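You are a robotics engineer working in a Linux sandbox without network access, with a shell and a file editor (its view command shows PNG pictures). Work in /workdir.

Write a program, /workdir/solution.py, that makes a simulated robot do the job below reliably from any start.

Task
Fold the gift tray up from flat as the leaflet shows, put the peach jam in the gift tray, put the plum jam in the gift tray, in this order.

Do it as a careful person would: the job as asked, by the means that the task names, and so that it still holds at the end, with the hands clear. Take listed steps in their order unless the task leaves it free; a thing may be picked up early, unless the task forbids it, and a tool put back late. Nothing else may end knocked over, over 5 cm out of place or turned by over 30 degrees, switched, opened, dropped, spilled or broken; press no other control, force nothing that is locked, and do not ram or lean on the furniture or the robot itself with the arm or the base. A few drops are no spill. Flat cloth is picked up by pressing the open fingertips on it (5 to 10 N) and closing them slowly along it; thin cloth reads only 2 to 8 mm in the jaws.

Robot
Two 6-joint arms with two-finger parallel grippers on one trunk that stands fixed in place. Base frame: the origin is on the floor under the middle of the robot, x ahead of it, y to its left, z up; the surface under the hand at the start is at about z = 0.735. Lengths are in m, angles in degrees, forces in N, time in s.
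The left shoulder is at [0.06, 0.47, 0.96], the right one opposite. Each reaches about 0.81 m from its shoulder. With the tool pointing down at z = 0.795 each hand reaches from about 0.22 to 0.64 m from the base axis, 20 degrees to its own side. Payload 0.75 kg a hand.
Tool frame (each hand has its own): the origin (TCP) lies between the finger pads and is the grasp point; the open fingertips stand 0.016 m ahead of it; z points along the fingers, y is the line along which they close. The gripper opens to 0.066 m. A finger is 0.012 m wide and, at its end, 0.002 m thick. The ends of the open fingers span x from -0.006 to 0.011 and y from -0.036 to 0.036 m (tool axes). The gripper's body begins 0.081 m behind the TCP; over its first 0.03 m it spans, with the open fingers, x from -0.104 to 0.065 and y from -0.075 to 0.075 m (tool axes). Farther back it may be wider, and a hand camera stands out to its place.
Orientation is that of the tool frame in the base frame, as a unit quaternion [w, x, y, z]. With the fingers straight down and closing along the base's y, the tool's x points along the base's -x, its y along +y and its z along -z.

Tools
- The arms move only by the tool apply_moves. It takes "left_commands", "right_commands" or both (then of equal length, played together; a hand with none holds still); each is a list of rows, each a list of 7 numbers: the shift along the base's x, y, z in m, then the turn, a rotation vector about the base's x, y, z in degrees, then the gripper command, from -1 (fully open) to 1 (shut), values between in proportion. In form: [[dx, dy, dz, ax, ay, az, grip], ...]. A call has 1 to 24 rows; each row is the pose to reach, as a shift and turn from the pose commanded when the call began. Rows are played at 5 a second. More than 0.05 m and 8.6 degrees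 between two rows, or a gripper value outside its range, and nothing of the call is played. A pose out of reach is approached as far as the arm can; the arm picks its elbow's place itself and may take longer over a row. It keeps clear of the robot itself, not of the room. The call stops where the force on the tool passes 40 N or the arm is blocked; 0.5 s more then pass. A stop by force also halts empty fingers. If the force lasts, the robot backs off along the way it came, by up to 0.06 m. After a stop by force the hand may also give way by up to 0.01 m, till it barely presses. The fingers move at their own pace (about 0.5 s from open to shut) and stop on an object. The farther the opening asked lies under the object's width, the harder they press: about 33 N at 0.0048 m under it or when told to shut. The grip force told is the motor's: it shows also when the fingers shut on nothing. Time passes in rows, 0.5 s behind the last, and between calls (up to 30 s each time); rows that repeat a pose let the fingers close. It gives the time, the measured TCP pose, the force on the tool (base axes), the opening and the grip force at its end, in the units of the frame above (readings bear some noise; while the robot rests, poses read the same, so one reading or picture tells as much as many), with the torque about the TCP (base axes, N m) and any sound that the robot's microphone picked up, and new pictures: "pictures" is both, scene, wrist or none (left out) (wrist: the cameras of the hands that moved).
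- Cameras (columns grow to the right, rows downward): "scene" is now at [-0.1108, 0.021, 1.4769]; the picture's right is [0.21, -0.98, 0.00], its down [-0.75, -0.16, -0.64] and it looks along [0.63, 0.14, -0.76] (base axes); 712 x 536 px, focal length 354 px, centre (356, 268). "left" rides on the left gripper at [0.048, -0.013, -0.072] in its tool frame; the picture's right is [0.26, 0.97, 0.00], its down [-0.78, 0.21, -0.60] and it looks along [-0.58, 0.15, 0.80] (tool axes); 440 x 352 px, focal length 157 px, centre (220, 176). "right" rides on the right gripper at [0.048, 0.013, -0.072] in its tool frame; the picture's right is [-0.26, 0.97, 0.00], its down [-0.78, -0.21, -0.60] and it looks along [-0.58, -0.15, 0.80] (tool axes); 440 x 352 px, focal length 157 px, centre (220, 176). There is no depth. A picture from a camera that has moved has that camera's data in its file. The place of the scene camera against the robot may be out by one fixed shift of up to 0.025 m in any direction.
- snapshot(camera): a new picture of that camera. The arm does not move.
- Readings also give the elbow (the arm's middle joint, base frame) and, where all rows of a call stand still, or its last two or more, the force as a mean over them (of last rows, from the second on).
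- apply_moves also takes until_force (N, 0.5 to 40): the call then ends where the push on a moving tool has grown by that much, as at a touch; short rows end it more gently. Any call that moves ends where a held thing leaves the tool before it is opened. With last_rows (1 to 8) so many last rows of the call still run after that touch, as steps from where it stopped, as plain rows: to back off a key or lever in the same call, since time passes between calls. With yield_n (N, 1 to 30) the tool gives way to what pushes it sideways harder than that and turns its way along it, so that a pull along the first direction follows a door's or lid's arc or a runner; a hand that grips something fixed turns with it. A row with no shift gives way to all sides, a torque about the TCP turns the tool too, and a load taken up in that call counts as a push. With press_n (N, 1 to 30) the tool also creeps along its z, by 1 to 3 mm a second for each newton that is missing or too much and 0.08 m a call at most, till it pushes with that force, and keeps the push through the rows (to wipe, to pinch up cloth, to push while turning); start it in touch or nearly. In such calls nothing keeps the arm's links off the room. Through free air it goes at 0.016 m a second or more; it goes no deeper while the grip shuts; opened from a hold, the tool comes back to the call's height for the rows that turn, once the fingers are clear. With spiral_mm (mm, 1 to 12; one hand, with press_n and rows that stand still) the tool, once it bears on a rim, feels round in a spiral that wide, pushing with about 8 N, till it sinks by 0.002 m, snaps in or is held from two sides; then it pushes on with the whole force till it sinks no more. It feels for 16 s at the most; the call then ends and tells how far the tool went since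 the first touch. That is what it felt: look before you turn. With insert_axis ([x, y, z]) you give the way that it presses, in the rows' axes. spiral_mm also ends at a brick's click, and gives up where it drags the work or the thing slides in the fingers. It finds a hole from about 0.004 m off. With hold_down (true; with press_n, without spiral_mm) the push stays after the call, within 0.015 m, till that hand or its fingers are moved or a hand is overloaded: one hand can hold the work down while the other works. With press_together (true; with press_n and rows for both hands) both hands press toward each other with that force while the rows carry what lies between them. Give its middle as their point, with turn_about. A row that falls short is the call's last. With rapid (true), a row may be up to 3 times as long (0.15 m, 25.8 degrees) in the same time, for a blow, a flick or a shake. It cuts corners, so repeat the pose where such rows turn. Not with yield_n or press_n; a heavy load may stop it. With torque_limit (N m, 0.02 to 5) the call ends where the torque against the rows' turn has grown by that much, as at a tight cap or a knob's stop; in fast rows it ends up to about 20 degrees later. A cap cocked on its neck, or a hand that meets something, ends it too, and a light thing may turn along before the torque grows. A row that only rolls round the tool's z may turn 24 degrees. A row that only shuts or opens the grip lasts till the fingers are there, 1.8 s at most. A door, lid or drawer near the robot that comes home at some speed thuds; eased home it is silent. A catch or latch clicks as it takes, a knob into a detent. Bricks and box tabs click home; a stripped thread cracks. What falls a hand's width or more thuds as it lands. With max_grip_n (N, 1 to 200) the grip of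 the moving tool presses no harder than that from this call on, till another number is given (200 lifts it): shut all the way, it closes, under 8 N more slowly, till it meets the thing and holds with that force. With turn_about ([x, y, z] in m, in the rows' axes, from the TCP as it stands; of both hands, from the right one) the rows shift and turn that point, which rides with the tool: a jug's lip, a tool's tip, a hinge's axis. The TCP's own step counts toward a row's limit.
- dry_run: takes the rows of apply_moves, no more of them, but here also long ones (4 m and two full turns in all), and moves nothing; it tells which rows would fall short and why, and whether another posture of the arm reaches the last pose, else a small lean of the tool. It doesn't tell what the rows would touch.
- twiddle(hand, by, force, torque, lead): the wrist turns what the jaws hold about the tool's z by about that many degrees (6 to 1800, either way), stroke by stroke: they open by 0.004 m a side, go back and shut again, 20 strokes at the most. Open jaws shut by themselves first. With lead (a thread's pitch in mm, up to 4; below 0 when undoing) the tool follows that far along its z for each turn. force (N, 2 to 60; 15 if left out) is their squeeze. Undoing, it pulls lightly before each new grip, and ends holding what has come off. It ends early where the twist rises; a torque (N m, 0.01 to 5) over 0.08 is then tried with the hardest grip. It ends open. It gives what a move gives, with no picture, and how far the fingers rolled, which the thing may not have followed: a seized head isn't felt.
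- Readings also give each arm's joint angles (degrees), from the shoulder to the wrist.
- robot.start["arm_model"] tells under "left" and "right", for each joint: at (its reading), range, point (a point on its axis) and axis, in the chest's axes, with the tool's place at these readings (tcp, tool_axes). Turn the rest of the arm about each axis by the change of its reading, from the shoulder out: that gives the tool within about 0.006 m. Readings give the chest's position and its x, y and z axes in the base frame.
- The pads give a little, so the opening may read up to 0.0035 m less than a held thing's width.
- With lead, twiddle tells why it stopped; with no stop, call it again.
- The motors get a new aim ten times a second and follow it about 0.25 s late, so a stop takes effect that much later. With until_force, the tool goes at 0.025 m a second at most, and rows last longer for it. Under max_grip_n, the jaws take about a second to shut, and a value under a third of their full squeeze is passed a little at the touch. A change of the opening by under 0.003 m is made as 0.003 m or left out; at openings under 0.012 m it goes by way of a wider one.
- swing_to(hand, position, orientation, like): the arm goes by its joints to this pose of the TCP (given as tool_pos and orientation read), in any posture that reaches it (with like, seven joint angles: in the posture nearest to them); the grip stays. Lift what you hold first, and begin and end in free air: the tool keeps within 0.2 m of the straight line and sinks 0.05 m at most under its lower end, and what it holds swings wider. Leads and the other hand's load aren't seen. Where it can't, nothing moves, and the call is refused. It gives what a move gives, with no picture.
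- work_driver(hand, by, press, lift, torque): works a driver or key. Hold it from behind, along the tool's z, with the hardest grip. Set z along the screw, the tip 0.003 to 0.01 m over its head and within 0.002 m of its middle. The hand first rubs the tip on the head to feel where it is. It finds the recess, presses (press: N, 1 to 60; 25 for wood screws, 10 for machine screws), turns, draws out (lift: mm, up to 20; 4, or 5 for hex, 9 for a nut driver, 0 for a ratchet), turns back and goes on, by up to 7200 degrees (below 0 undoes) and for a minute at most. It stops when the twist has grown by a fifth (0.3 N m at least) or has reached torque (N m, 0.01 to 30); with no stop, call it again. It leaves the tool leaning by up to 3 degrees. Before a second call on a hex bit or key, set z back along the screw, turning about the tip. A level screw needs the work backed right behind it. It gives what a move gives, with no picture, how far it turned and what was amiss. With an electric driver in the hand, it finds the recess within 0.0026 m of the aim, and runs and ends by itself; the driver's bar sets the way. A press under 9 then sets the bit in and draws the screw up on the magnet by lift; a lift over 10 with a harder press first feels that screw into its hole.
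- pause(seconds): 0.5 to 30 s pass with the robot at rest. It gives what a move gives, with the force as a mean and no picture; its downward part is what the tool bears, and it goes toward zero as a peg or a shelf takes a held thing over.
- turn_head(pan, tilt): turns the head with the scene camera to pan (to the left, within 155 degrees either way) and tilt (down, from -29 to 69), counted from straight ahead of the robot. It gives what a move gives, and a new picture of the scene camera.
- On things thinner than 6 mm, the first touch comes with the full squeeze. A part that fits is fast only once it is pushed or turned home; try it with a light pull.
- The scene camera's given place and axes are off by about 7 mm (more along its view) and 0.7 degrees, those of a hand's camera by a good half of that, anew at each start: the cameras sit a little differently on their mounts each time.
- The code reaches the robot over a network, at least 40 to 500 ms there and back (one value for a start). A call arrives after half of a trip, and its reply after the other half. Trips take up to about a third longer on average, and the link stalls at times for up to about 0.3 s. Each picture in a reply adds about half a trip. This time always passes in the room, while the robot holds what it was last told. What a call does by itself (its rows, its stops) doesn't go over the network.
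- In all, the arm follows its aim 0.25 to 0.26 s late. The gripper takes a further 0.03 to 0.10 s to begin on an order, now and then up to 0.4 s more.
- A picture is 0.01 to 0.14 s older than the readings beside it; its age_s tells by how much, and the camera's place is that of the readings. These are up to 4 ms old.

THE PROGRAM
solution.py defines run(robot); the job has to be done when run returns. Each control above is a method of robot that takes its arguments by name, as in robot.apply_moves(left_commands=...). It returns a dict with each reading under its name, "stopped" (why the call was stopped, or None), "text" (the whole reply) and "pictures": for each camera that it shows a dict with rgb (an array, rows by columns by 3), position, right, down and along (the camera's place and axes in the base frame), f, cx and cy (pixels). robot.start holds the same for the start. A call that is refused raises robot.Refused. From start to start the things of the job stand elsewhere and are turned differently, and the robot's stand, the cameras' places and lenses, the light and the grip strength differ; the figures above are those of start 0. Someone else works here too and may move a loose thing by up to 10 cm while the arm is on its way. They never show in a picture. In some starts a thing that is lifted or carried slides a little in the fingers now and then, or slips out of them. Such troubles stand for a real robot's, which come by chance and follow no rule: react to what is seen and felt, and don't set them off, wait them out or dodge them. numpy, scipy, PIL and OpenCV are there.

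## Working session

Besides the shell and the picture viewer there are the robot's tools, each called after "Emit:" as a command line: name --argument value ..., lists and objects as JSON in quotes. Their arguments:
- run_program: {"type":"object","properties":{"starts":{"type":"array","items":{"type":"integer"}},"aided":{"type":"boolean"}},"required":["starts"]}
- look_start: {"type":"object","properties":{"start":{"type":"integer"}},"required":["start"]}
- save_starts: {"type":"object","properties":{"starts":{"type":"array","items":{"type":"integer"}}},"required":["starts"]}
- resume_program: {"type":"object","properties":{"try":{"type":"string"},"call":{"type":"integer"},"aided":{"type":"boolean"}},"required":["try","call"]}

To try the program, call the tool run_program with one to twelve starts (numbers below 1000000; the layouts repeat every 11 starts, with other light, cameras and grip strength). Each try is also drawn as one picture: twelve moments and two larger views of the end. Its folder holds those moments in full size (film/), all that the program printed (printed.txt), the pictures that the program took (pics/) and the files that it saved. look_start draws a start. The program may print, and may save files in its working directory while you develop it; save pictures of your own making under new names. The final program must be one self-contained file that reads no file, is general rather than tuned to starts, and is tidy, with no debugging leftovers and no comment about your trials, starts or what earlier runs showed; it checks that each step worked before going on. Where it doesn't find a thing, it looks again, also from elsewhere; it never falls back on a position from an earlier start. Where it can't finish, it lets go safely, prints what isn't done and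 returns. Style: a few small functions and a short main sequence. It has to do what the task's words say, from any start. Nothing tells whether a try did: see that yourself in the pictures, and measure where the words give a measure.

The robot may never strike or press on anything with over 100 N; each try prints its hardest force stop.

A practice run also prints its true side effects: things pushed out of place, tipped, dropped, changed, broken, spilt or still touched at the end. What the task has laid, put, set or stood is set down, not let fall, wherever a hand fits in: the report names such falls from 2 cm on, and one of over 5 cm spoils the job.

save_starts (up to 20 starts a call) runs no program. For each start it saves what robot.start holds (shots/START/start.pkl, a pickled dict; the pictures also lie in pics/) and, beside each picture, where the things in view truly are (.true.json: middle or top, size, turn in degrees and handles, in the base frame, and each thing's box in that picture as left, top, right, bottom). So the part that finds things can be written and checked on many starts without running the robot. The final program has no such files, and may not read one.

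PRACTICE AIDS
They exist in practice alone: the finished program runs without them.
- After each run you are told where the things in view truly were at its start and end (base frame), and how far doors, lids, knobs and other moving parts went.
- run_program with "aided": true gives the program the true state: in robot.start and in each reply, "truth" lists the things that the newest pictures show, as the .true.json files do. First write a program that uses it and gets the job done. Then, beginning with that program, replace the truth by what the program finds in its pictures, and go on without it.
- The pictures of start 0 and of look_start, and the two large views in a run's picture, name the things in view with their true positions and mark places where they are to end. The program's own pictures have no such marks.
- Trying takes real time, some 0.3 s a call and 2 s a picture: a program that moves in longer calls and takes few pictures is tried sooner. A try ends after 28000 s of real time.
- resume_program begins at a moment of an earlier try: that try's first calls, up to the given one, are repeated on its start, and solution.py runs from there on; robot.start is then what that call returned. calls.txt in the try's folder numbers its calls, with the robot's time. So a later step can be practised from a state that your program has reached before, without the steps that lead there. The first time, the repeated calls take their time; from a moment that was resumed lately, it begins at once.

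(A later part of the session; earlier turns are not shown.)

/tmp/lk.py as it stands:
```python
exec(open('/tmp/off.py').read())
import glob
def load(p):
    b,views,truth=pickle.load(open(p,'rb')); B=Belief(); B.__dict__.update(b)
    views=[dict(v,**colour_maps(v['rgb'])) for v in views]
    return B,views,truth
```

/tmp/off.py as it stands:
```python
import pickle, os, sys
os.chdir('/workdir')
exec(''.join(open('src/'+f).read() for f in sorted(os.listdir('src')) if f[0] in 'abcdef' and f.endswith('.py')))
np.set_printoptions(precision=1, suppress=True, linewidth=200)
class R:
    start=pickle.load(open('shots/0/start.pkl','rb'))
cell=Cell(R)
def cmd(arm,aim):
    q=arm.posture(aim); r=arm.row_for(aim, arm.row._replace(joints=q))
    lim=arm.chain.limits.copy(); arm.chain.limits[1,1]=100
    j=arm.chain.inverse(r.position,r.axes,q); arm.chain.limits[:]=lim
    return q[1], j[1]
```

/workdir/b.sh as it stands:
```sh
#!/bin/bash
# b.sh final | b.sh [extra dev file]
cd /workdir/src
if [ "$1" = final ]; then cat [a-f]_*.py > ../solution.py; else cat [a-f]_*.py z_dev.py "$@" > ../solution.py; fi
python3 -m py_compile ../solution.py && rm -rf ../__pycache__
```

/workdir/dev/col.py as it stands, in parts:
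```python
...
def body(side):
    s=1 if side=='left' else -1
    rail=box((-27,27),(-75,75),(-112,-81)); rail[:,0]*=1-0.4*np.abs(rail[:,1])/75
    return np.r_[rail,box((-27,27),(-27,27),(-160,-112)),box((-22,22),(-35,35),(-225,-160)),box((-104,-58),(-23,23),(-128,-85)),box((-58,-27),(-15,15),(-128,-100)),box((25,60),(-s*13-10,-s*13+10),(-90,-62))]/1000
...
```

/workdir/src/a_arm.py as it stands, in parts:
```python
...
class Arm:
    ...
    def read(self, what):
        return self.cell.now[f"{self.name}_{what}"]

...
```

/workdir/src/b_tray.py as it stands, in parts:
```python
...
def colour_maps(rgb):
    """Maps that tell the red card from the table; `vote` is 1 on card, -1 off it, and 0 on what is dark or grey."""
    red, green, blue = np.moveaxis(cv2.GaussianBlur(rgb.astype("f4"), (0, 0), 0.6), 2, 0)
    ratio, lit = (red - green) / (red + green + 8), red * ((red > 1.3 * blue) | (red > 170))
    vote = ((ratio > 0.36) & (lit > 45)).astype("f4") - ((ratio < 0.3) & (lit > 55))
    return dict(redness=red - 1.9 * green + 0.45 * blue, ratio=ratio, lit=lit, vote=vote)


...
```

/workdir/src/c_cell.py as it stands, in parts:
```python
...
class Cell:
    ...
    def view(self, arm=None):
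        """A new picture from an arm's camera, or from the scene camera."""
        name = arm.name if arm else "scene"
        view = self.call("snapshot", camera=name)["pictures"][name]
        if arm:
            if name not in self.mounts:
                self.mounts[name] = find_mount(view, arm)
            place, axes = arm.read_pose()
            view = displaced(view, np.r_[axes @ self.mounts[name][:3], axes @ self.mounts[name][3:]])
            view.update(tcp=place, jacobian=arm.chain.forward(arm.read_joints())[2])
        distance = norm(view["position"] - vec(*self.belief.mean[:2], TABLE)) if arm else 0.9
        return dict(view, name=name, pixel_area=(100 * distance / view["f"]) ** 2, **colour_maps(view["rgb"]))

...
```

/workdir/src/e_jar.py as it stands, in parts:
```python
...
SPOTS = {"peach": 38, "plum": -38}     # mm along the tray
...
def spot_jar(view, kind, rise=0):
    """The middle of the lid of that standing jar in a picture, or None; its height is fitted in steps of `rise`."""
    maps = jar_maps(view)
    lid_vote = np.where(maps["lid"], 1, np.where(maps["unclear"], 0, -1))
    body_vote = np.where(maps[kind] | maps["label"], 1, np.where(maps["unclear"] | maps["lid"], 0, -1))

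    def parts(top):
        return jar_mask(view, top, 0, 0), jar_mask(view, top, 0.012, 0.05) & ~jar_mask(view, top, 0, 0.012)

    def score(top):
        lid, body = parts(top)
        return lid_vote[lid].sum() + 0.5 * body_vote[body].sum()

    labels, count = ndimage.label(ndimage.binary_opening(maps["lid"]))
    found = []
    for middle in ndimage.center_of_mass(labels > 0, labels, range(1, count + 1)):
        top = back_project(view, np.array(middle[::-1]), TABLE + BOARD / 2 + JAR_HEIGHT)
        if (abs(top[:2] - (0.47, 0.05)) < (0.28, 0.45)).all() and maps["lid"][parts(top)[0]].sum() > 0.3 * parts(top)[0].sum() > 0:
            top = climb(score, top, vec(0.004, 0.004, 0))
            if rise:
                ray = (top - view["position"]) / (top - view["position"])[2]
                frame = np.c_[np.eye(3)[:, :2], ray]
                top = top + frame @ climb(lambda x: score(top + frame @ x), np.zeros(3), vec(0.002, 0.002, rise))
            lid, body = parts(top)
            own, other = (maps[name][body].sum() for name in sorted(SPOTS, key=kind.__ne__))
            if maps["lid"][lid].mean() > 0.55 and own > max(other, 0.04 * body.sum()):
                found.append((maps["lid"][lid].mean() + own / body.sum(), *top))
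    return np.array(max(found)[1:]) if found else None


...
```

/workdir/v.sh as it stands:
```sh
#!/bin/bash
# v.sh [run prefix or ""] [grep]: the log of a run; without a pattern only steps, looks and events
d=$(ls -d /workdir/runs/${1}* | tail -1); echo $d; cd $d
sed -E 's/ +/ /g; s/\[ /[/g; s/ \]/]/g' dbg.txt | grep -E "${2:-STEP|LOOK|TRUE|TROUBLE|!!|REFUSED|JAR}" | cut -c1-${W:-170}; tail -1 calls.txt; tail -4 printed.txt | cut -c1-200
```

```bash
cd /workdir; cat > /tmp/t6.py <<'E'
exec(open('/tmp/lk.py').read())
import json
src=open('src/e_jar.py').read().replace("            if maps[\"lid\"][lid].mean() > 0.55 and","            if kind=='peach': print('   ',np.round(top[:2]*1000),'lid %.2f'%maps['lid'][lid].mean(),'body',body.sum(),'lidpx',lid.sum(),'peach %.2f plum %.2f label %.2f'%tuple(maps[k][body].mean() for k in ('peach','plum','label')))\n            if maps[\"lid\"][lid].mean() > 0.55 and")
exec(src)
for s in range(20):
    st=pickle.load(open(f'shots/{s}/start.pkl','rb')); out=[]
    for n in 'scene','left':
        if n=='scene' and s%4: continue
        v=dict(st['pictures'][n],**colour_maps(st['pictures'][n]['rgb']))
        tr=json.load(open(glob.glob(f'shots/{s}/pics/*_{n}.true.json')[0]))
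        tr={t['name']:t for t in (tr if isinstance(tr,list) else tr['things'])}
        print(s,n,[tr.get(k+' jam',{}).get('centre',[0,0])[:2] for k in SPOTS])
        try: spot_jar(v,'peach')
        except Trouble: pass
E
python3 /tmp/t6.py
```

```text
0 scene [[0.559, 0.241], [0.461, 0.292]]
    [562. 244.] lid 0.79 body 184 lidpx 204 peach 0.92 plum 0.00 label 0.00
    [461. 290.] lid 0.76 body 191 lidpx 242 peach 0.00 plum 0.59 label 0.03
0 left [[0.559, 0.241], [0.461, 0.292]]
    [463. 305.] lid 0.83 body 92 lidpx 622 peach 0.04 plum 0.00 label 0.00
    [555. 256.] lid 0.39 body 165 lidpx 418 peach 0.87 plum 0.00 label 0.00
1 left [[0.624, 0.245], [0.515, 0.237]]
    [516. 250.] lid 0.97 body 144 lidpx 302 peach 0.00 plum 0.69 label 0.00
    [628. 264.] lid 0.96 body 144 lidpx 192 peach 0.88 plum 0.00 label 0.00
2 left [[0.396, 0.23], [0.475, 0.308]]
    [402. 231.] lid 0.80 body 3 lidpx 1282 peach 1.00 plum 0.00 label 0.00
    [471. 308.] lid 0.74 body 145 lidpx 683 peach 0.00 plum 0.01 label 0.61
3 left [[0.546, 0.294], [0.451, 0.239]]
    [457. 232.] lid 0.97 body 126 lidpx 538 peach 0.00 plum 0.49 label 0.00
    [557. 282.] lid 0.98 body 159 lidpx 312 peach 0.82 plum 0.00 label 0.00
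4 scene [[0.385, 0.29], [0.47, 0.22]]
    [466. 206.] lid 0.84 body 133 lidpx 178 peach 0.00 plum 0.56 label 0.26
    [382. 273.] lid 0.84 body 146 lidpx 207 peach 0.63 plum 0.00 label 0.13
4 left [[0.385, 0.29], [0.47, 0.22]]
    [404. 310.] lid 0.84 body 108 lidpx 449 peach 0.53 plum 0.00 label 0.02
    [485. 236.] lid 0.90 body 123 lidpx 335 peach 0.00 plum 0.40 label 0.24
5 left [[0.42, 0.238], [0.529, 0.253]]
6 left [[0.601, 0.229], [0.492, 0.242]]
    [496. 232.] lid 0.88 body 186 lidpx 376 peach 0.00 plum 0.39 label 0.00
    [606. 219.] lid 0.91 body 195 lidpx 235 peach 0.89 plum 0.00 label 0.00
7 left [[0.447, 0.326], [0.532, 0.256]]
    [426. 329.] lid 0.79 body 204 lidpx 493 peach 0.65 plum 0.00 label 0.13
    [511. 264.] lid 0.82 body 179 lidpx 347 peach 0.00 plum 0.55 label 0.28
8 scene [[0.389, 0.352], [0.451, 0.261]]
    [492. 265.] lid 0.97 body 144 lidpx 182 peach 0.00 plum 0.70 label 0.12
    [430. 360.] lid 0.97 body 156 lidpx 195 peach 0.72 plum 0.00 label 0.11
8 left [[0.389, 0.352], [0.451, 0.261]]
    [388. 366.] lid 0.99 body 214 lidpx 552 peach 0.86 plum 0.00 label 0.00
    [449. 271.] lid 0.94 body 173 lidpx 456 peach 0.00 plum 0.69 label 0.09
9 left [[0.42, 0.232], [0.529, 0.239]]
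    [419. 226.] lid 0.88 body 15 lidpx 1232 peach 0.27 plum 0.00 label 0.00
    [532. 231.] lid 0.96 body 205 lidpx 581 peach 0.00 plum 0.27 label 0.43
10 left [[0.392, 0.224], [0.469, 0.303]]
    [401. 227.] lid 0.88 body 116 lidpx 571 peach 0.59 plum 0.00 label 0.08
    [481. 301.] lid 0.90 body 163 lidpx 342 peach 0.00 plum 0.22 label 0.60
11 left [[0.559, 0.241], [0.461, 0.292]]
    [473. 304.] lid 0.48 body 147 lidpx 259 peach 0.00 plum 0.20 label 0.00
    [563. 256.] lid 0.55 body 140 lidpx 197 peach 0.85 plum 0.00 label 0.00
12 scene [[0.624, 0.245], [0.515, 0.237]]
    [627. 274.] lid 0.89 body 135 lidpx 149 peach 0.90 plum 0.00 label 0.00
    [521. 268.] lid 0.84 body 148 lidpx 181 peach 0.00 plum 0.68 label 0.00
12 left [[0.624, 0.245], [0.515, 0.237]]
    [515. 246.] lid 0.91 body 128 lidpx 297 peach 0.00 plum 0.55 label 0.00
    [621. 259.] lid 0.90 body 136 lidpx 197 peach 0.82 plum 0.00 label 0.00
13 left [[0.396, 0.23], [0.475, 0.308]]
    [398. 231.] lid 0.87 body 114 lidpx 688 peach 0.31 plum 0.00 label 0.32
    [472. 312.] lid 0.86 body 191 lidpx 403 peach 0.00 plum 0.16 label 0.68
14 left [[0.546, 0.294], [0.451, 0.239]]
    [463. 228.] lid 0.83 body 130 lidpx 286 peach 0.00 plum 0.58 label 0.00
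    [562. 282.] lid 0.81 body 134 lidpx 186 peach 0.90 plum 0.00 label 0.00
15 left [[0.385, 0.29], [0.47, 0.22]]
    [396. 301.] lid 0.90 body 162 lidpx 819 peach 0.36 plum 0.00 label 0.14
    [475. 229.] lid 0.95 body 252 lidpx 566 peach 0.00 plum 0.48 label 0.32
16 scene [[0.42, 0.238], [0.529, 0.253]]
    [515. 280.] lid 0.66 body 124 lidpx 151 peach 0.00 plum 0.10 label 0.35
    [415. 268.] lid 0.70 body 136 lidpx 193 peach 0.39 plum 0.00 label 0.16
16 left [[0.42, 0.238], [0.529, 0.253]]
17 left [[0.601, 0.229], [0.492, 0.242]]
    [492. 232.] lid 0.88 body 152 lidpx 854 peach 0.00 plum 0.18 label 0.00
    [604. 220.] lid 0.94 body 239 lidpx 446 peach 0.93 plum 0.00 label 0.00
18 left [[0.447, 0.326], [0.532, 0.256]]
    [440. 329.] lid 0.83 body 150 lidpx 388 peach 0.62 plum 0.00 label 0.07
    [524. 265.] lid 0.85 body 151 lidpx 285 peach 0.00 plum 0.48 label 0.23
19 left [[0.389, 0.352], [0.451, 0.261]]
    [389. 373.] lid 0.96 body 285 lidpx 623 peach 0.89 plum 0.00 label 0.00
    [454. 277.] lid 0.91 body 198 lidpx 492 peach 0.00 plum 0.78 label 0.04
```

```bash
cd /workdir; sed -i 's/own > max(other, 0.04 \* body.sum())/own > max(other, 0.07 * body.sum())/' src/e_jar.py; ./b.sh
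```

```text
(no output)
```

Emit:
run_program --starts '[4,5,6,7,8]' --aided true

```text
start 4: the program ran to its end; ended at 842 s after 409 calls; force stops 3, the hardest at 49 N; side effects: none; picture: runs/079_start4/film.png
truly, at the start (base frame, m): gift tray middle [0.496, -0.041, 0.736], turned -59.0 degrees; peach jam middle [0.385, 0.29, 0.782], turned -121.0 degrees; gift tray inside top [0.5, -0.039, 0.738], turned -59.0 degrees; plum jam middle [0.47, 0.22, 0.782], turned -141.0 degrees; gift tray front wall middle [0.425, -0.084, 0.736], turned to -0.0 degrees (shut 90.0, open 0.0); gift tray left front ear middle [0.367, 0.015, 0.736], turned to -0.0 degrees (shut 90.0, open 0.0); gift tray left outer wall middle [0.435, 0.062, 0.736], turned to 0.0 degrees (shut 90.0, open 0.0); gift tray right front ear middle [0.485, -0.181, 0.736], turned to -0.0 degrees (shut 90.0, open 0.0); gift tray left wall top middle [0.419, 0.087, 0.736], turned to -0.0 degrees (shut 90.0, open 0.0); gift tray left inner wall middle [0.404, 0.113, 0.736], turned to -0.0 degrees (shut 90.0, open 0.0); small jam board middle [0.428, 0.255, 0.741], turned -129.0 degrees; gift tray right outer wall middle [0.558, -0.144, 0.736], turned to 0.0 degrees (shut 90.0, open 0.0); gift tray back wall middle [0.568, 0.002, 0.736], turned to -0.0 degrees (shut 90.0, open 0.0); gift tray left back ear middle [0.508, 0.099, 0.736], turned to 0.0 degrees (shut 90.0, open 0.0); gift tray right wall top middle [0.573, -0.17, 0.736], turned to -0.0 degrees (shut 90.0, open 0.0); gift tray right inner wall middle [0.589, -0.195, 0.736], turned to -0.0 degrees (shut 90.0, open 0.0)
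truly, at the end (base frame, m): gift tray middle [0.334, -0.045, 0.736], turned -90.0 degrees; peach jam middle [0.331, -0.079, 0.773], turned -156.0 degrees; gift tray inside top [0.338, -0.045, 0.738], turned -90.0 degrees; plum jam middle [0.332, -0.005, 0.773], turned -171.0 degrees; small jam board middle [0.428, 0.255, 0.741], turned -129.0 degrees; gift tray right wall top middle [0.333, -0.135, 0.79], turned to 87.9 degrees (shut 90.0, open 0.0); gift tray right outer wall middle [0.333, -0.138, 0.763], turned to 89.5 degrees (shut 90.0, open 0.0); gift tray right inner wall middle [0.333, -0.131, 0.764], turned to 91.3 degrees (shut 90.0, open 0.0); gift tray right front ear middle [0.302, -0.135, 0.761], turned to 89.5 degrees (shut 90.0, open 0.0); gift tray left wall top middle [0.334, 0.046, 0.789], turned to 89.0 degrees (shut 90.0, open 0.0); gift tray left outer wall middle [0.334, 0.049, 0.763], turned to 89.5 degrees (shut 90.0, open 0.0); gift tray back wall middle [0.39, -0.045, 0.763], turned to 89.4 degrees (shut 90.0, open 0.0)
truly, parts that move: gift tray front wall turns from 90 (shut) to 0 (open) degrees: -0 at the start, -0.2 to 151.6 on the way, 90.3 at the end; gift tray left front ear turns from 90 (shut) to 0 (open) degrees: -0 at the start, -47.2 to 137.6 on the way, 89.5 at the end; gift tray left outer wall turns from 90 (shut) to 0 (open) degrees: 0 at the start, 0 to 90.5 on the way, 89.5 at the end; gift tray right front ear turns from 90 (shut) to 0 (open) degrees: -0 at the start, -47.2 to 140.7 on the way, 89.5 at the end; gift tray left wall top turns from 90 (shut) to 0 (open) degrees: -0 at the start, -0 to 98.7 on the way, 89 at the end; gift tray left inner wall turns from 90 (shut) to 0 (open) degrees: -0 at the start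, -0 to 102.6 on the way, 90.2 at the end; gift tray right outer wall turns from 90 (shut) to 0 (open) degrees: 0 at the start, 0 to 90.5 on the way, 89.5 at the end; gift tray back wall turns from 90 (shut) to 0 (open) degrees: -0 at the start, -0 to 148.2 on the way, 89.4 at the end
Beginning anew: it found no way there; nothing moved
Beginning anew: stopped in row 1 (right hand): the force on the tool passed its limit at 49 N (the readings are from after the stop); the commanded pose is now the measured one
Beginning anew: a long wall stays down
Beginning anew: stopped in row 6 (right hand): the force on the tool passed its limit at 40 N (the readings are from after the stop); the commanded pose is now the measured one
Beginning anew: stopped in row 6 (right hand): the force on the tool passed its limit at 40 N (the readings are from after the stop); the commanded pose is now the measured one
All done.

start 5: the program ran to its end; ended at 262 s after 130 calls; force stops 1, the hardest at 40 N; side effects: none; picture: runs/079_start5/film.png
truly, at the start (base frame, m): gift tray middle [0.441, -0.145, 0.736], turned 56.0 degrees; peach jam middle [0.42, 0.238, 0.782], turned -74.0 degrees; gift tray inside top [0.438, -0.143, 0.738], turned 56.0 degrees; plum jam middle [0.529, 0.253, 0.782], turned -94.0 degrees; gift tray back wall middle [0.373, -0.098, 0.736], turned to -0.0 degrees (shut 90.0, open 0.0); gift tray left back ear middle [0.309, -0.194, 0.736], turned to 0.0 degrees (shut 90.0, open 0.0); gift tray left outer wall middle [0.374, -0.244, 0.736], turned to 0.0 degrees (shut 90.0, open 0.0); gift tray left wall top middle [0.357, -0.269, 0.736], turned to -0.0 degrees (shut 90.0, open 0.0); gift tray right back ear middle [0.438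, -0.004, 0.736], turned to -0.0 degrees (shut 90.0, open 0.0); gift tray left inner wall middle [0.341, -0.293, 0.736], turned to -0.0 degrees (shut 90.0, open 0.0); gift tray front wall middle [0.51, -0.192, 0.736], turned to -0.0 degrees (shut 90.0, open 0.0); gift tray right outer wall middle [0.509, -0.046, 0.736], turned to 0.0 degrees (shut 90.0, open 0.0); gift tray left front ear middle [0.445, -0.286, 0.736], turned to -0.0 degrees (shut 90.0, open 0.0); gift tray right wall top middle [0.526, -0.021, 0.736], turned to -0.0 degrees (shut 90.0, open 0.0); gift tray right front ear middle [0.573, -0.096, 0.736], turned to -0.0 degrees (shut 90.0, open 0.0); gift tray right inner wall middle [0.542, 0.003, 0.736], turned to -0.0 degrees (shut 90.0, open 0.0)
truly, at the end (base frame, m): gift tray middle [0.41, -0.051, 0.737], turned 0.0 degrees; peach jam middle [0.42, 0.238, 0.782], turned -74.0 degrees; gift tray inside top [0.41, -0.047, 0.738], turned 0.0 degrees; plum jam middle [0.529, 0.253, 0.782], turned -94.0 degrees; small jam board middle [0.475, 0.245, 0.741], turned -82.0 degrees; gift tray front wall middle [0.41, -0.134, 0.737], turned to 0.0 degrees (shut 90.0, open 0.0); gift tray left front ear middle [0.296, -0.133, 0.737], turned to 0.0 degrees (shut 90.0, open 0.0); gift tray right front ear middle [0.525, -0.132, 0.737], turned to 0.0 degrees (shut 90.0, open 0.0)
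truly, parts that move: gift tray back wall turns from 90 (shut) to 0 (open) degrees: -0 at the start, -0 to -0 on the way, 0 at the end; gift tray left back ear turns from 90 (shut) to 0 (open) degrees: 0 at the start, 0 to 0 on the way, 0 at the end; gift tray left outer wall turns from 90 (shut) to 0 (open) degrees: 0 at the start, 0 to 0 on the way, 0 at the end; gift tray left wall top turns from 90 (shut) to 0 (open) degrees: -0 at the start, -0.1 to -0 on the way, -0.1 at the end; gift tray right back ear turns from 90 (shut) to 0 (open) degrees: -0 at the start, -0 to -0 on the way, 0 at the end; gift tray left inner wall turns from 90 (shut) to 0 (open) degrees: -0 at the start, -0 to 0.2 on the way, 0.1 at the end; gift tray front wall turns from 90 (shut) to 0 (open) degrees: -0 at the start, -0 to -0 on the way, 0 at the end; gift tray right outer wall turns from 90 (shut) to 0 (open) degrees: 0 at the start, 0 to 0 on the way, -0 at the end
Beginning anew: stopped in row 3 (left hand): the force on the tool passed its limit at 40 N (the readings are from after the stop); the commanded pose is now the measured one
Beginning anew: a pose is out of reach
Beginning anew: a pose is out of reach
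Beginning anew: a pose is out of reach
Beginning anew: a pose is out of reach
Beginning anew: a pose is out of reach
Beginning anew: a pose is out of reach
Beginning anew: a pose is out of reach
Beginning anew: a pose is out of reach
Beginning anew: a pose is out of reach
Not done: fold the gift tray; put the peach jam in the tray; put the plum jam in the tray

start 6: the program crashed; ended at 1548 s after 751 calls; force stops 3, the hardest at 40 N; side effects: none; picture: runs/079_start6/film.png
truly, at the start (base frame, m): gift tray middle [0.468, -0.049, 0.736], turned 126.0 degrees; peach jam middle [0.601, 0.229, 0.782], turned 91.0 degrees; gift tray inside top [0.465, -0.052, 0.738], turned 126.0 degrees; plum jam middle [0.492, 0.242, 0.782], turned 71.0 degrees; gift tray back wall middle [0.401, -0.099, 0.736], turned to -0.0 degrees (shut 90.0, open 0.0); gift tray right back ear middle [0.334, -0.006, 0.736], turned to -0.0 degrees (shut 90.0, open 0.0); gift tray right outer wall middle [0.397, 0.047, 0.736], turned to 0.0 degrees (shut 90.0, open 0.0); gift tray right wall top middle [0.379, 0.071, 0.736], turned to -0.0 degrees (shut 90.0, open 0.0); gift tray right inner wall middle [0.362, 0.095, 0.736], turned to -0.0 degrees (shut 90.0, open 0.0); gift tray left back ear middle [0.47, -0.19, 0.736], turned to 0.0 degrees (shut 90.0, open 0.0); gift tray right front ear middle [0.466, 0.091, 0.736], turned to -0.0 degrees (shut 90.0, open 0.0); small jam board middle [0.546, 0.236, 0.741], turned 83.0 degrees; gift tray front wall middle [0.535, 0.0, 0.736], turned to -0.0 degrees (shut 90.0, open 0.0); gift tray left outer wall middle [0.539, -0.146, 0.736], turned to 0.0 degrees (shut 90.0, open 0.0); gift tray left wall top middle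 [0.557, -0.17, 0.736], turned to -0.0 degrees (shut 90.0, open 0.0); gift tray left inner wall middle [0.574, -0.194, 0.736], turned to -0.0 degrees (shut 90.0, open 0.0)
truly, at the end (base frame, m): gift tray middle [0.357, -0.047, 0.736], turned 95.0 degrees; peach jam middle [0.601, 0.229, 0.782], turned 91.0 degrees; gift tray inside top [0.353, -0.047, 0.738], turned 95.0 degrees; plum jam middle [0.492, 0.242, 0.782], turned 71.0 degrees; gift tray back wall middle [0.3, -0.052, 0.763], turned to 87.5 degrees (shut 90.0, open 0.0); gift tray right wall top middle [0.346, 0.08, 0.781], turned to 12.6 degrees (shut 90.0, open 0.0); gift tray right inner wall middle [0.348, 0.062, 0.802], turned to 74.0 degrees (shut 90.0, open 0.0); gift tray left back ear middle [0.332, -0.144, 0.763], turned to 79.1 degrees (shut 90.0, open 0.0); gift tray right outer wall middle [0.348, 0.063, 0.757], turned to 51.7 degrees (shut 90.0, open 0.0); gift tray right back ear middle [0.316, 0.042, 0.763], turned to 84.8 degrees (shut 90.0, open 0.0); gift tray left front ear middle [0.404, -0.136, 0.767], turned to 82.3 degrees (shut 90.0, open 0.0); gift tray left outer wall middle [0.367, -0.166, 0.737], turned to 0.7 degrees (shut 90.0, open 0.0); gift tray front wall middle [0.42, -0.041, 0.762], turned to 75.2 degrees (shut 90.0, open 0.0); gift tray left wall top middle [0.37, -0.196, 0.737], turned to 0.2 degrees (shut 90.0, open 0.0); gift tray left inner wall middle [0.372, -0.225, 0.738], turned to 0.1 degrees (shut 90.0, open 0.0); small jam board middle [0.546, 0.236, 0.741], turned 83.0 degrees
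truly, parts that move: gift tray back wall turns from 90 (shut) to 0 (open) degrees: -0 at the start, -0.1 to 151.4 on the way, 87.5 at the end; gift tray right back ear turns from 90 (shut) to 0 (open) degrees: -0 at the start, -46.6 to 138 on the way, 84.8 at the end; gift tray right outer wall turns from 90 (shut) to 0 (open) degrees: 0 at the start, 0 to 91.8 on the way, 51.7 at the end; gift tray right wall top turns from 90 (shut) to 0 (open) degrees: -0 at the start, -2.6 to 60.2 on the way, 12.6 at the end; gift tray right inner wall turns from 90 (shut) to 0 (open) degrees: -0 at the start, -0 to 124.9 on the way, 74 at the end; gift tray left back ear turns from 90 (shut) to 0 (open) degrees: 0 at the start, -46.6 to 138.6 on the way, 79.1 at the end; gift tray right front ear turns from 90 (shut) to 0 (open) degrees: -0 at the start, -5.1 to 135.7 on the way, 78.6 at the end; gift tray front wall turns from 90 (shut) to 0 (open) degrees: -0 at the start, -0 to 136.8 on the way, 75.2 at the end
mit at 40 N (the readings are from after the stop); the commanded pose is now the measured one
Beginning anew: stopped in row 7 (left hand): the arm was blocked; the commanded pose is now the measured one
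Beginning anew: stopped in row 9 (left hand): the force on the tool passed its limit at 40 N (the readings are from after the stop); the commanded pose is now the measured one
Beginning anew: stopped in row 12 (left hand): the arm was blocked; the commanded pose is now the measured one
Traceback (most recent call last):
  File "solution.py", line 1245, in run
    while job and attempt(cell, *job[0][1:]):
                  ~~~~~~~^^^^^^^^^^^^^^^^^^^
  File "solution.py", line 1229, in attempt
    task(cell, *arguments)
    ~~~~^^^^^^^^^^^^^^^^^^
  File "solution.py", line 1331, in wrapped
    try: return f(*a, **k)
                ~^^^^^^^^^
  File "solution.py", line 1070, in fold_tray
    step[0](cell, *step[1:])
    ~~~~~~~^^^^^^^^^^^^^^^^^
  File "solution.py", line 1331, in wrapped
    try: return f(*a, **k)
                ~^^^^^^^^^
  File "solution.py", line 1011, in fold_end
    approach(cell, (arm, Side(arm).outer(222, -12, 75, 32, OPEN)), (holder, Side(arm).over_wall(-62, 90, 40)))
    ~~~~~~~~^^^^^^^^^^^^^^^^^^^^^^^^^^^^^^^^^^^^^^^^^^^^^^^^^^^^^^^^^^^^^^^^^^^^^^^^^^^^^^^^^^^^^^^^^^^^^^^^^^
  File "solution.py", line 748, in approach
    arm.travel(aim)
    ~~~~~~~~~~^^^^^
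  File "solution.py", line 238, in travel
    self.fly(start, *between, end, aim, step=0.03, **options)
    ~~~~~~~~^^^^^^^^^^^^^^^^^^^^^^^^^^^^^^^^^^^^^^^^^^^^^^^^^
  File "solution.py", line 227, in fly
    self.move(*aims, step=step, **options)
    ~~~~~~~~~^^^^^^^^^^^^^^^^^^^^^^^^^^^^^
  File "solution.py", line 223, in move
    self.cell.play({self: aims}, step, **options)
    ~~~~~~~~~~~~~~^^^^^^^^^^^^^^^^^^^^^^^^^^^^^^^
  File "solution.py", line 1297, in _play
    try: _play0(cell, aims, *a, **k)
         ~~~~~~^^^^^^^^^^^^^^^^^^^^^
  File "solution.py", line 627, in play
    reply = self.call("apply_moves", **{f"{arm.name}_commands": arm.commands(rows[arm][:24]) for arm in rows}, **options)
  File "solution.py", line 1289, in _call
    if _N[0] > 750: raise RuntimeError('call cap')
                    ^^^^^^^^^^^^^^^^^^^^^^^^^^^^^^
RuntimeError: call cap

start 7: the program ran to its end; ended at 603 s after 332 calls; force stops 1, the hardest at 40 N; side effects: none; picture: runs/079_start7/film.png
truly, at the start (base frame, m): gift tray middle [0.42, -0.04, 0.736], turned 162.0 degrees; peach jam middle [0.447, 0.326, 0.782], turned -121.0 degrees; gift tray inside top [0.419, -0.044, 0.738], turned 162.0 degrees; plum jam middle [0.532, 0.256, 0.782], turned -141.0 degrees; gift tray right back ear middle [0.286, -0.082, 0.736], turned to -0.0 degrees (shut 90.0, open 0.0); gift tray right outer wall middle [0.306, -0.003, 0.736], turned to 0.0 degrees (shut 90.0, open 0.0); gift tray back wall middle [0.394, -0.119, 0.736], turned to -0.0 degrees (shut 90.0, open 0.0); gift tray right wall top middle [0.278, 0.007, 0.736], turned to -0.0 degrees (shut 90.0, open 0.0); gift tray right inner wall middle [0.25, 0.016, 0.736], turned to -0.0 degrees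 (shut 90.0, open 0.0); gift tray right front ear middle [0.337, 0.073, 0.736], turned to -0.0 degrees (shut 90.0, open 0.0); gift tray front wall middle [0.447, 0.039, 0.736], turned to -0.0 degrees (shut 90.0, open 0.0); gift tray left back ear middle [0.503, -0.154, 0.736], turned to 0.0 degrees (shut 90.0, open 0.0); gift tray left outer wall middle [0.534, -0.078, 0.736], turned to 0.0 degrees (shut 90.0, open 0.0); small jam board middle [0.49, 0.291, 0.741], turned -129.0 degrees; gift tray left front ear middle [0.555, 0.001, 0.736], turned to -0.0 degrees (shut 90.0, open 0.0); gift tray left wall top middle [0.562, -0.088, 0.736], turned to -0.0 degrees (shut 90.0, open 0.0)
truly, at the end (base frame, m): gift tray middle [0.325, -0.048, 0.736], turned 89.0 degrees; peach jam middle [0.323, -0.084, 0.773], turned -166.0 degrees; gift tray inside top [0.321, -0.048, 0.738], turned 89.0 degrees; plum jam middle [0.325, -0.008, 0.773], turned -178.0 degrees; small jam board middle [0.49, 0.291, 0.741], turned -129.0 degrees; gift tray left wall top middle [0.324, -0.138, 0.79], turned to 88.1 degrees (shut 90.0, open 0.0); gift tray left outer wall middle [0.324, -0.141, 0.763], turned to 89.5 degrees (shut 90.0, open 0.0); gift tray left inner wall middle [0.324, -0.134, 0.764], turned to 91.1 degrees (shut 90.0, open 0.0); gift tray left back ear middle [0.292, -0.138, 0.761], turned to 89.5 degrees (shut 90.0, open 0.0); gift tray right wall top middle [0.326, 0.042, 0.79], turned to 88.9 degrees (shut 90.0, open 0.0); gift tray front wall middle [0.382, -0.048, 0.763], turned to 89.4 degrees (shut 90.0, open 0.0); gift tray right outer wall middle [0.326, 0.046, 0.763], turned to 89.5 degrees (shut 90.0, open 0.0); gift tray right inner wall middle [0.326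, 0.039, 0.764], turned to 90.4 degrees (shut 90.0, open 0.0); gift tray back wall middle [0.268, -0.047, 0.763], turned to 90.3 degrees (shut 90.0, open 0.0)
truly, parts that move: gift tray right back ear turns from 90 (shut) to 0 (open) degrees: -0 at the start, -46.1 to 137.2 on the way, 89.5 at the end; gift tray right outer wall turns from 90 (shut) to 0 (open) degrees: 0 at the start, 0 to 90.4 on the way, 89.5 at the end; gift tray back wall turns from 90 (shut) to 0 (open) degrees: -0 at the start, -0.1 to 151.3 on the way, 90.3 at the end; gift tray right wall top turns from 90 (shut) to 0 (open) degrees: -0 at the start, -0.1 to 98.3 on the way, 88.9 at the end; gift tray right inner wall turns from 90 (shut) to 0 (open) degrees: -0 at the start, -0 to 104.3 on the way, 90.4 at the end; gift tray right front ear turns from 90 (shut) to 0 (open) degrees: -0 at the start, -31.9 to 143 on the way, 89.5 at the end; gift tray front wall turns from 90 (shut) to 0 (open) degrees: -0 at the start, -0 to 147.8 on the way, 89.4 at the end; gift tray left back ear turns from 90 (shut) to 0 (open) degrees: 0 at the start, -46.1 to 140.7 on the way, 89.5 at the end
Beginning anew: stopped in row 3 (left hand): the force on the tool passed its limit at 40 N (the readings are from after the stop); the commanded pose is now the measured one
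Beginning anew: an end flap stays down
All done.

start 8: the program ran to its end; ended at 528 s after 284 calls; force stops 0; side effects: none; picture: runs/079_start8/film.png
truly, at the start (base frame, m): gift tray middle [0.451, -0.083, 0.736], turned 97.0 degrees; peach jam middle [0.389, 0.352, 0.782], turned -138.0 degrees; gift tray inside top [0.447, -0.084, 0.738], turned 97.0 degrees; plum jam middle [0.451, 0.261, 0.782], turned -158.0 degrees; gift tray back wall middle [0.369, -0.094, 0.736], turned to -0.0 degrees (shut 90.0, open 0.0); gift tray right back ear middle [0.355, 0.02, 0.736], turned to -0.0 degrees (shut 90.0, open 0.0); gift tray right outer wall middle [0.436, 0.036, 0.736], turned to 0.0 degrees (shut 90.0, open 0.0); gift tray left back ear middle [0.385, -0.207, 0.736], turned to 0.0 degrees (shut 90.0, open 0.0); gift tray right wall top middle [0.432, 0.066, 0.736], turned to -0.0 degrees (shut 90.0, open 0.0); small jam board middle [0.42, 0.306, 0.741], turned -146.0 degrees; gift tray left outer wall middle [0.467, -0.202, 0.736], turned to 0.0 degrees (shut 90.0, open 0.0); gift tray right inner wall middle [0.428, 0.095, 0.736], turned to -0.0 degrees (shut 90.0, open 0.0); gift tray front wall middle [0.534, -0.072, 0.736], turned to -0.0 degrees (shut 90.0, open 0.0); gift tray right front ear middle [0.517, 0.041, 0.736], turned to -0.0 degrees (shut 90.0, open 0.0); gift tray left wall top middle [0.47, -0.232, 0.736], turned to -0.0 degrees (shut 90.0, open 0.0); gift tray left inner wall middle [0.474, -0.261, 0.736], turned to -0.0 degrees (shut 90.0, open 0.0)
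truly, at the end (base frame, m): gift tray middle [0.329, -0.048, 0.736], turned 90.0 degrees; peach jam middle [0.331, -0.091, 0.773], turned 177.0 degrees; gift tray inside top [0.325, -0.048, 0.738], turned 90.0 degrees; plum jam middle [0.327, -0.011, 0.773], turned 170.0 degrees; small jam board middle [0.42, 0.306, 0.741], turned -146.0 degrees; gift tray left wall top middle [0.33, -0.139, 0.79], turned to 86.6 degrees (shut 90.0, open 0.0); gift tray left outer wall middle [0.33, -0.142, 0.763], turned to 89.5 degrees (shut 90.0, open 0.0); gift tray left inner wall middle [0.33, -0.135, 0.764], turned to 92.6 degrees (shut 90.0, open 0.0); gift tray left back ear middle [0.298, -0.139, 0.762], turned to 89.5 degrees (shut 90.0, open 0.0); gift tray right wall top middle [0.329, 0.042, 0.789], turned to 89.3 degrees (shut 90.0, open 0.0); gift tray front wall middle [0.386, -0.048, 0.763], turned to 89.4 degrees (shut 90.0, open 0.0); gift tray right outer wall middle [0.329, 0.045, 0.763], turned to 89.5 degrees (shut 90.0, open 0.0); gift tray back wall middle [0.273, -0.049, 0.763], turned to 90.0 degrees (shut 90.0, open 0.0)
truly, parts that move: gift tray back wall turns from 90 (shut) to 0 (open) degrees: -0 at the start, -0 to 148.5 on the way, 90 at the end; gift tray right back ear turns from 90 (shut) to 0 (open) degrees: -0 at the start, -35.1 to 136.1 on the way, 89.5 at the end; gift tray right outer wall turns from 90 (shut) to 0 (open) degrees: 0 at the start, 0 to 90.5 on the way, 89.5 at the end; gift tray left back ear turns from 90 (shut) to 0 (open) degrees: 0 at the start, -35.1 to 140.3 on the way, 89.5 at the end; gift tray right wall top turns from 90 (shut) to 0 (open) degrees: -0 at the start, -0 to 98.3 on the way, 89.3 at the end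; gift tray left outer wall turns from 90 (shut) to 0 (open) degrees: 0 at the start, -0.2 to 90.5 on the way, 89.5 at the end; gift tray right inner wall turns from 90 (shut) to 0 (open) degrees: -0 at the start, -0 to 105.2 on the way, 89.9 at the end; gift tray front wall turns from 90 (shut) to 0 (open) degrees: -0 at the start, -0 to 148.1 on the way, 89.4 at the end
All done.
```

```bash
cd /workdir; ./v.sh 079_start4 "." | awk '/STEP #.* fold_ears/{exit} {print}' | cut -c1-150 | head -170
```

```text
/workdir/runs/079_start4
STEP #2 fold_tray
 LOOK #4 s pts 274 agr 0.95 (480 -56 -59) [0. 0. 0.] [0. 0. 0.]
 TRUE (496 -41 -59) 
STEP #4 shove_blank
 #5 l approach [-158 70 80] d [0 -1 2] F5 w66.1 | (496 -41 -59) 
 #6 r approach [158 -70 80] d [-1 0 2] F5 w66.1 | (496 -41 -59) 
 LOOK #9 slr pts 589 agr 0.98 (501 -46 -58) [2.8 -0.8 1.9] [-1.2 -1. -1.4]
 TRUE (496 -41 -59) 
 #10 l shove_blank [58 200 2] d [1 0 3] F6 w0.0 | (496 -41 -59) 
 #10 r shove_blank [104 -143 2] d [1 -1 1] F7 w0.0 | (496 -41 -59) 
 #12 l shove_blank [-163 43 2] d [5 2 2] F13 w0.0 | (414 -79 2) 
 #12 r shove_blank [149 -57 2] d [5 -2 3] F13 w0.0 | (414 -79 2) 
 #13 !! stopped in row 1 (left hand): the arm was blocked (hand on something outside); the commanded pose is now the measured one
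REFUSED swing_to it found no way there; nothing moved
 #13 l shove_blank [-168 47 15] d [9 -4 -11] F6 w0.0 | (413 -79 3) 
 #13 r shove_blank [154 -61 15] d [0 4 -11] F2 w0.0 | (413 -79 3) 
TROUBLE #13 shove_blank it found no way there; nothing moved
TROUBLE #13 fold_tray it found no way there; nothing moved
 #14 l let_go [-171 55 94] d [6 -2 -23] F5 w0.0 | (413 -79 3) 
 #15 r let_go [138 -72 90] d [-7 0 -30] F7 w0.0 | (403 -81 0) 
STEP #15 fold_tray
 #16 l park [-60 495 245] d [8 -1 -24] F8 w65.9 | (403 -81 0) 
 #17 r park [-60 -345 245] d [-9 1 -36] F9 w65.9 | (403 -81 0) 
 LOOK #18 s pts 241 agr 0.95 (408 -88 1) [2.8 -0.8 1.8] [-1.2 -0.9 -1.4]
 TRUE (403 -81 0) 
STEP #18 fold_wall right
 #19 r approach [-15 -96 81] d [-8 2 -32] F5 w59.9 | (403 -81 -0) 
 #20 l approach [-15 8 89] d [9 -1 -24] F6 w0.0 | (403 -81 -0) 
 LOOK #23 srl pts 440 agr 0.98 (407 -85 1) [3.2 -1.1 0.9] [-1.5 -1.2 -0.6]
 TRUE (403 -81 -0) 
 #24 l pin_floor [-15 8 26] d [5 -2 -21] F16 w0.0 | (403 -82 -0) 
 #25 l pin_floor [-15 8 4] d [11 -11 2] F31 w0.0 | (409 -90 1) 
 #26 r pry_wall [-15 -87 31] d [-6 2 -21] F29 w60.8 hold [0 -2 30] | (409 -90 1) 
 #27 !! stopped in row 1 (right hand): the force on the tool passed its limit at 49 N (the readings are from after the stop); the commanded pose is no
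 #29 r pry_wall [-21 -85 11] d [0 0 0] F6 w59.8 | (409 -90 1) 
TROUBLE #29 fold_wall stopped in row 1 (right hand): the force on the tool passed its limit at 49 N (the readings are from after the stop); the comman
TROUBLE #29 fold_tray stopped in row 1 (right hand): the force on the tool passed its limit at 49 N (the readings are from after the stop); the comman
 #30 l let_go [-11 13 82] d [1 -2 9] F7 w0.0 | (409 -90 1) 
 #31 r let_go [-20 -94 90] d [2 0 -1] F7 w65.5 | (409 -92 1) 
STEP #31 fold_tray
 #32 l park [-42 505 245] d [2 -1 -1] F6 w66.1 | (409 -92 1) 
 #33 r park [-51 -335 245] d [2 0 0] F6 w65.5 | (409 -92 1) 
 LOOK #34 s pts 209 agr 0.95 (413 -96 1) w-:34 [3.2 -1.1 0.9] [-1.5 -1.2 -0.6]
 TRUE (409 -92 1) 
STEP #34 shove_blank
 #35 l approach [158 70 80] d [-4 -2 0] F4 w66.1 | (409 -92 1) 
 #36 r approach [-158 -70 80] d [4 3 8] F5 w65.5 | (409 -92 1) 
 LOOK #39 slr pts 396 agr 0.94 (414 -96 0) w-:34 [3.3 -1. 0.7] [-1.4 -1.5 -0.5]
 TRUE (409 -92 1) 
 #40 l shove_blank [152 50 2] d [-1 -2 5] F20 w0.0 | (409 -92 1) 
 #40 r shove_blank [-163 -92 2] d [3 4 4] F4 w0.0 | (409 -92 1) 
 #41 l shove_blank [162 57 2] d [2 -4 3] F22 w0.0 | (423 -75 -6) 
 #41 r shove_blank [-150 -43 2] d [3 -5 -1] F27 w0.0 | (423 -75 -6) 
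 #42 l shove_blank [169 63 80] d [3 -3 7] F6 w0.0 | (423 -74 -6) 
 #42 r shove_blank [-158 -49 80] d [2 0 -5] F7 w0.0 | (423 -74 -6) 
 LOOK #47 slr pts 314 agr 0.93 (429 -78 -7) w-:26 [3.3 -1. 0.7] [-1.7 -1.7 -1.4]
 TRUE (423 -74 -6) 
STEP #47 fold_wall right
 #48 r approach [-15 -96 81] d [1 2 5] F4 w59.6 | (423 -74 -6) 
 #49 l approach [-15 8 89] d [-2 0 3] F6 w0.0 | (423 -74 -6) 
 LOOK #52 srl pts 413 agr 0.95 (428 -79 -7) w-:21 [3.5 -0.9 0.4] [-1.4 -2.3 0.2]
 TRUE (423 -74 -6) 
 #53 l pin_floor [-15 8 26] d [-2 0 2] F5 w0.0 | (423 -74 -6) 
 #54 l pin_floor [-15 8 4] d [-1 -2 2] F20 w0.0 | (424 -75 -6) 
 #55 r overfold_wall [25 -121 4] d [1 -1 2] F9 w0.0 hold [1 -1 22] | (424 -75 -6) 
 #57 r overfold_wall [25 -18 18] d [0 -1 -1] F11 w0.0 hold [1 -2 22] | (424 -75 -6) 
 #59 r overfold_wall [25 -116 80] d [2 2 3] F12 w0.0 hold [1 -2 21] | (424 -75 -6) 
 #60 l fold_wall [-15 8 89] d [-1 -1 8] F6 w0.0 | (424 -74 -6) 
 LOOK #63 slr pts 529 agr 0.97 (430 -78 -6) [3.6 -1. 0.3] [-1.2 -2. -0.5]
 TRUE (424 -74 -6) 
STEP #63 fold_wall right
 #64 r approach [-15 -96 81] d [1 0 3] F5 w60.1 | (424 -74 -6) 
 #65 l approach [-15 8 89] d [0 2 -2] F3 w0.0 | (424 -74 -6) 
 LOOK #68 srl pts 531 agr 0.98 (430 -78 -6) [3.5 -0.9 0.3] [-1.2 -1.6 -0.6]
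 TRUE (424 -74 -6) 
 #69 l pin_floor [-15 8 26] d [2 1 1] F6 w0.0 | (424 -74 -6) 
 #70 l pin_floor [-15 8 4] d [2 1 1] F27 w0.0 | (424 -74 -6) 
 #71 r pry_wall [-15 -87 31] d [1 -1 1] F5 w60.1 hold [13 -13 20] | (424 -74 -6) 
 #72 r pry_wall [-15 -87 16] d [-1 0 0] F4 w60.1 hold [12 -13 20] | (424 -74 -6) 
 #73 r pry_wall [-15 -87 8] d [-1 0 -1] F13 w59.8 hold [10 -12 20] | (424 -74 -6) 
 #74 r pry_wall [-15 -87 8] d [-1 -7 -4] F19 w39.2 hold [10 -9 20] | (424 -74 -6) 
 #75 r pry_wall [-15 -91 6] d [0 -1 -2] F18 w31.0 hold [5 -5 22] | (424 -73 -6) 
 #76 r pry_wall [-15 -87 26] d [4 4 12] F6 w0.0 hold [4 -3 0] | (424 -65 -6) 
 #77 r pry_wall [-15 -127 36] d [4 -6 6] F12 w66.1 hold [2 -1 0] | (424 -65 -6) 
 #78 r pry_wall [-15 -107 75] d [5 -8 6] F11 w59.9 hold [0 0 0] | (424 -65 -6) 
 LOOK #80 sr pts 352 agr 0.97 (430 -69 -6) [3.5 -0.9 0.3] [-1.3 -1.7 -0.4]
 TRUE (424 -65 -6) 
 #81 r pry_wall [-15 -87 31] d [-2 -12 -1] F11 w59.9 hold [0 0 0] | (424 -65 -6) 
 #82 r pry_wall [-15 -87 16] d [-1 -9 0] F6 w59.9 hold [1 -1 0] | (424 -65 -6) 
 #83 r pry_wall [-15 -87 8] d [-2 -9 -2] F11 w59.8 hold [0 0 0] | (424 -65 -6) 
 #84 r pry_wall [-15 -87 8] d [0 -12 -5] F8 w3.2 hold [0 0 -1] | (426 -58 -7) 
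 #85 r pry_wall [-15 -108 2] d [1 3 -1] F5 w0.0 hold [0 0 0] | (427 -55 -7) 
 #86 r pry_wall [-15 -105 22] d [3 5 9] F8 w0.0 hold [0 0 0] | (427 -55 -7) 
 #87 r pry_wall [-15 -145 32] d [5 -4 5] F12 w65.5 hold [0 0 0] | (427 -55 -7) 
 #88 r pry_wall [-15 -107 75] d [-1 -7 3] F7 w59.6 hold [-1 0 -1] | (427 -55 -7) 
 LOOK #90 sr pts 359 agr 0.97 (433 -59 -7) [3.5 -0.9 0.3] [-1.3 -1.8 -0.3]
 TRUE (427 -55 -7) 
 #91 r pry_wall [-15 -87 31] d [-1 -6 0] F6 w59.6 hold [0 0 0] | (427 -55 -7) 
 #92 r pry_wall [-15 -87 16] d [0 -6 1] F6 w59.6 hold [1 0 0] | (427 -55 -7) 
 #93 r pry_wall [-15 -87 8] d [0 -6 -2] F12 w59.6 hold [1 -1 0] | (427 -55 -7) 
 #94 r pry_wall [-15 -87 8] d [0 -12 -3] F18 w44.6 hold [1 1 0] | (427 -55 -7) 
 #95 r pry_wall [-15 -88 7] d [0 -2 -2] F13 w27.7 hold [-1 1 2] | (428 -51 -7) 
 #96 r pry_wall [-15 -84 27] d [0 7 10] F8 w0.0 hold [0 0 0] | (430 -44 -8) 
 #97 r pry_wall [-15 -124 37] d [6 -3 4] F13 w65.9 hold [0 0 0] | (430 -44 -8) 
 #98 r pry_wall [-15 -107 75] d [6 -3 5] F14 w59.9 hold [0 0 1] | (430 -44 -8) 
 LOOK #100 sr pts 348 agr 0.97 (435 -48 -8) w-:2 [3.5 -0.9 0.3] [-1.3 -1.7 -0.3]
 TRUE (430 -44 -8) 
 #101 r pry_wall [-15 -87 31] d [-3 -6 -2] F9 w59.9 hold [0 0 0] | (430 -44 -8) 
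 #102 r pry_wall [-15 -87 16] d [-1 -5 -1] F7 w59.9 hold [0 1 0] | (430 -45 -8) 
 #103 r pry_wall [-15 -87 8] d [-2 -4 -2] F8 w59.8 hold [0 1 0] | (430 -45 -8) 
 #104 r pry_wall [-15 -87 8] d [-1 -11 -4] F16 w39.2 hold [1 1 0] | (430 -45 -8) 
 #105 r pry_wall [-15 -91 6] d [1 2 -1] F3 w19.1 hold [1 2 0] | (432 -35 -8) 
 #106 r pry_wall [-15 -87 26] d [-1 7 8] F7 w0.0 hold [0 1 0] | (434 -28 -8) 
 #107 r pry_wall [-15 -127 36] d [5 -2 4] F13 w65.5 hold [0 1 0] | (434 -28 -8) 
 #108 r pry_wall [-15 -107 75] d [5 -3 4] F10 w59.6 hold [0 1 0] | (434 -28 -8) 
 LOOK #110 sr pts 350 agr 0.96 (439 -32 -9) w-:2 [3.4 -0.9 0.4] [-1.3 -1.8 -0.2]
 TRUE (434 -28 -8) 
 #111 r pry_wall [-15 -87 31] d [-1 -6 -3] F8 w59.0 hold [0 3 1] | (436 -26 -8) 
 #112 r pry_wall [-15 -87 16] d [0 -3 4] F11 w59.2 hold [0 3 2] | (436 -26 -8) 
 #113 r pry_wall [-15 -87 8] d [2 0 10] F21 w59.6 hold [1 1 -1] | (437 -25 -8) 
 #114 r pry_wall [-15 -87 8] d [2 -1 10] F20 w0.0 hold [1 3 0] | (437 -25 -8) 
 #115 r pry_wall [-15 -110 2] d [1 20 13] F18 w0.0 hold [1 2 1] | (437 -25 -8) 
 #116 r pry_wall [-15 -106 22] d [-1 7 7] F8 w0.0 hold [0 1 2] | (436 -27 -8) 
 #117 r pry_wall [-15 -146 32] d [4 -2 1] F12 w66.1 hold [1 2 0] | (435 -27 -8) 
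 #118 r pry_wall [-15 -107 75] d [-3 -4 1] F8 w59.9 hold [1 0 0] | (435 -27 -8) 
 LOOK #120 sr pts 341 agr 0.97 (441 -31 -8) w-:2 [3.4 -0.9 0.4] [-1.4 -1.7 -0.2]
 TRUE (435 -27 -8) 
TROUBLE #120 fold_wall a long wall stays down
TROUBLE #120 fold_tray a long wall stays down
 #121 r let_go [-17 -122 153] d [1 -7 -1] F7 w66.1 hold [1 -1 1] | (435 -27 -8) 
 #122 l let_go [-26 -26 81] d [22 -19 56] F6 w0.0 | (435 -27 -8) 
STEP #122 fold_tray
 #123 l park [-147 434 245] d [19 -16 49] F7 w66.1 | (435 -27 -8) 
 #124 r park [-23 -397 245] d [7 -6 2] F11 w66.1 | (435 -27 -8) 
 LOOK #125 s pts 280 agr 0.95 (441 -31 -8) w-:2 [3.4 -0.9 0.4] [-1.4 -1.7 -0.2]
 TRUE (435 -27 -8) 
STEP #125 shove_blank
 #126 l approach [-158 70 80] d [17 -19 51] F6 w66.1 | (435 -27 -8) 
 #127 r approach [158 -70 80] d [-4 2 -3] F4 w66.1 | (435 -27 -8) 
 LOOK #130 slr pts 518 agr 0.97 (441 -31 -8) [3.1 -0.8 0.6] [-1.4 -1.7 -0.4]
 TRUE (435 -27 -8) 
 #131 l shove_blank [-125 136 2] d [11 -21 51] F4 w0.0 | (435 -27 -8) 
 #131 r shove_blank [167 -48 2] d [-5 2 1] F23 w0.0 | (435 -27 -8) 
 #132 l shove_blank [-163 43 2] d [11 -26 39] F13 w0.0 | (435 -27 -8) 
 #132 r shove_blank [149 -57 2] d [8 5 1] F9 w0.0 | (435 -27 -8) 
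 #133 l shove_blank [-170 49 80] d [11 -28 37] F7 w0.0 | (435 -28 -8) 
 #133 r shove_blank [156 -63 80] d [5 2 -8] F9 w0.0 | (435 -28 -8) 
 LOOK #138 slr pts 448 agr 0.98 (440 -31 -8) [3.4 -1. 0.4] [-1.4 -1.7 -0.6]
 TRUE (435 -28 -8) 
STEP #138 shove_blank
 #139 l approach [-158 70 80] d [0 1 4] F5 w66.1 | (435 -28 -8) 
 #140 r approach [158 -70 80] d [-5 8 -7] F4 w65.5 | (435 -28 -8) 
 LOOK #143 slr pts 509 agr 0.97 (440 -31 -8) [3.4 -1. 0.3] [-1.3 -1.7 -0.5]
 TRUE (435 -28 -8) 
 #144 !! stopped in row 6 (right hand): the force on the tool passed its limit at 40 N (the readings are from after the stop); the commanded pose is n
 #146 l shove_blank [-126 138 4] d [0 1 -2] F8 w0.0 | (434 -27 -8) 
 #146 r shove_blank [160 -41 3] d [0 0 0] F6 w0.0 | (434 -27 -8) 
TROUBLE #146 shove_blank stopped in row 6 (right hand): the force on the tool passed its limit at 40 N (the readings are from after the stop); the com
TROUBLE #146 fold_tray stopped in row 6 (right hand): the force on the tool passed its limit at 40 N (the readings are from after the stop); the comma
 #147 l let_go [-126 137 84] d [0 -2 3] F6 w0.0 | (434 -27 -8) 
 #148 r let_go [143 -53 77] d [-1 5 2] F10 w0.0 | (433 -27 -9) 
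STEP #148 fold_tray
 #149 l park [-60 495 245] d [2 -1 3] F6 w65.5 | (433 -27 -9) 
 #150 r park [-60 -345 245] d [1 5 -1] F10 w66.1 | (433 -27 -9) 
 LOOK #151 s pts 280 agr 0.95 (438 -30 -9) [3.4 -1. 0.3] [-1.3 -1.7 -0.5]
 TRUE (433 -27 -9) 
STEP #151 shove_blank
 #152 l approach [-158 70 80] d [-2 -1 2] F5 w65.5 | (433 -27 -9) 
 #153 r approach [158 -70 80] d [-7 5 -7] F4 w66.1 | (433 -27 -9) 
```

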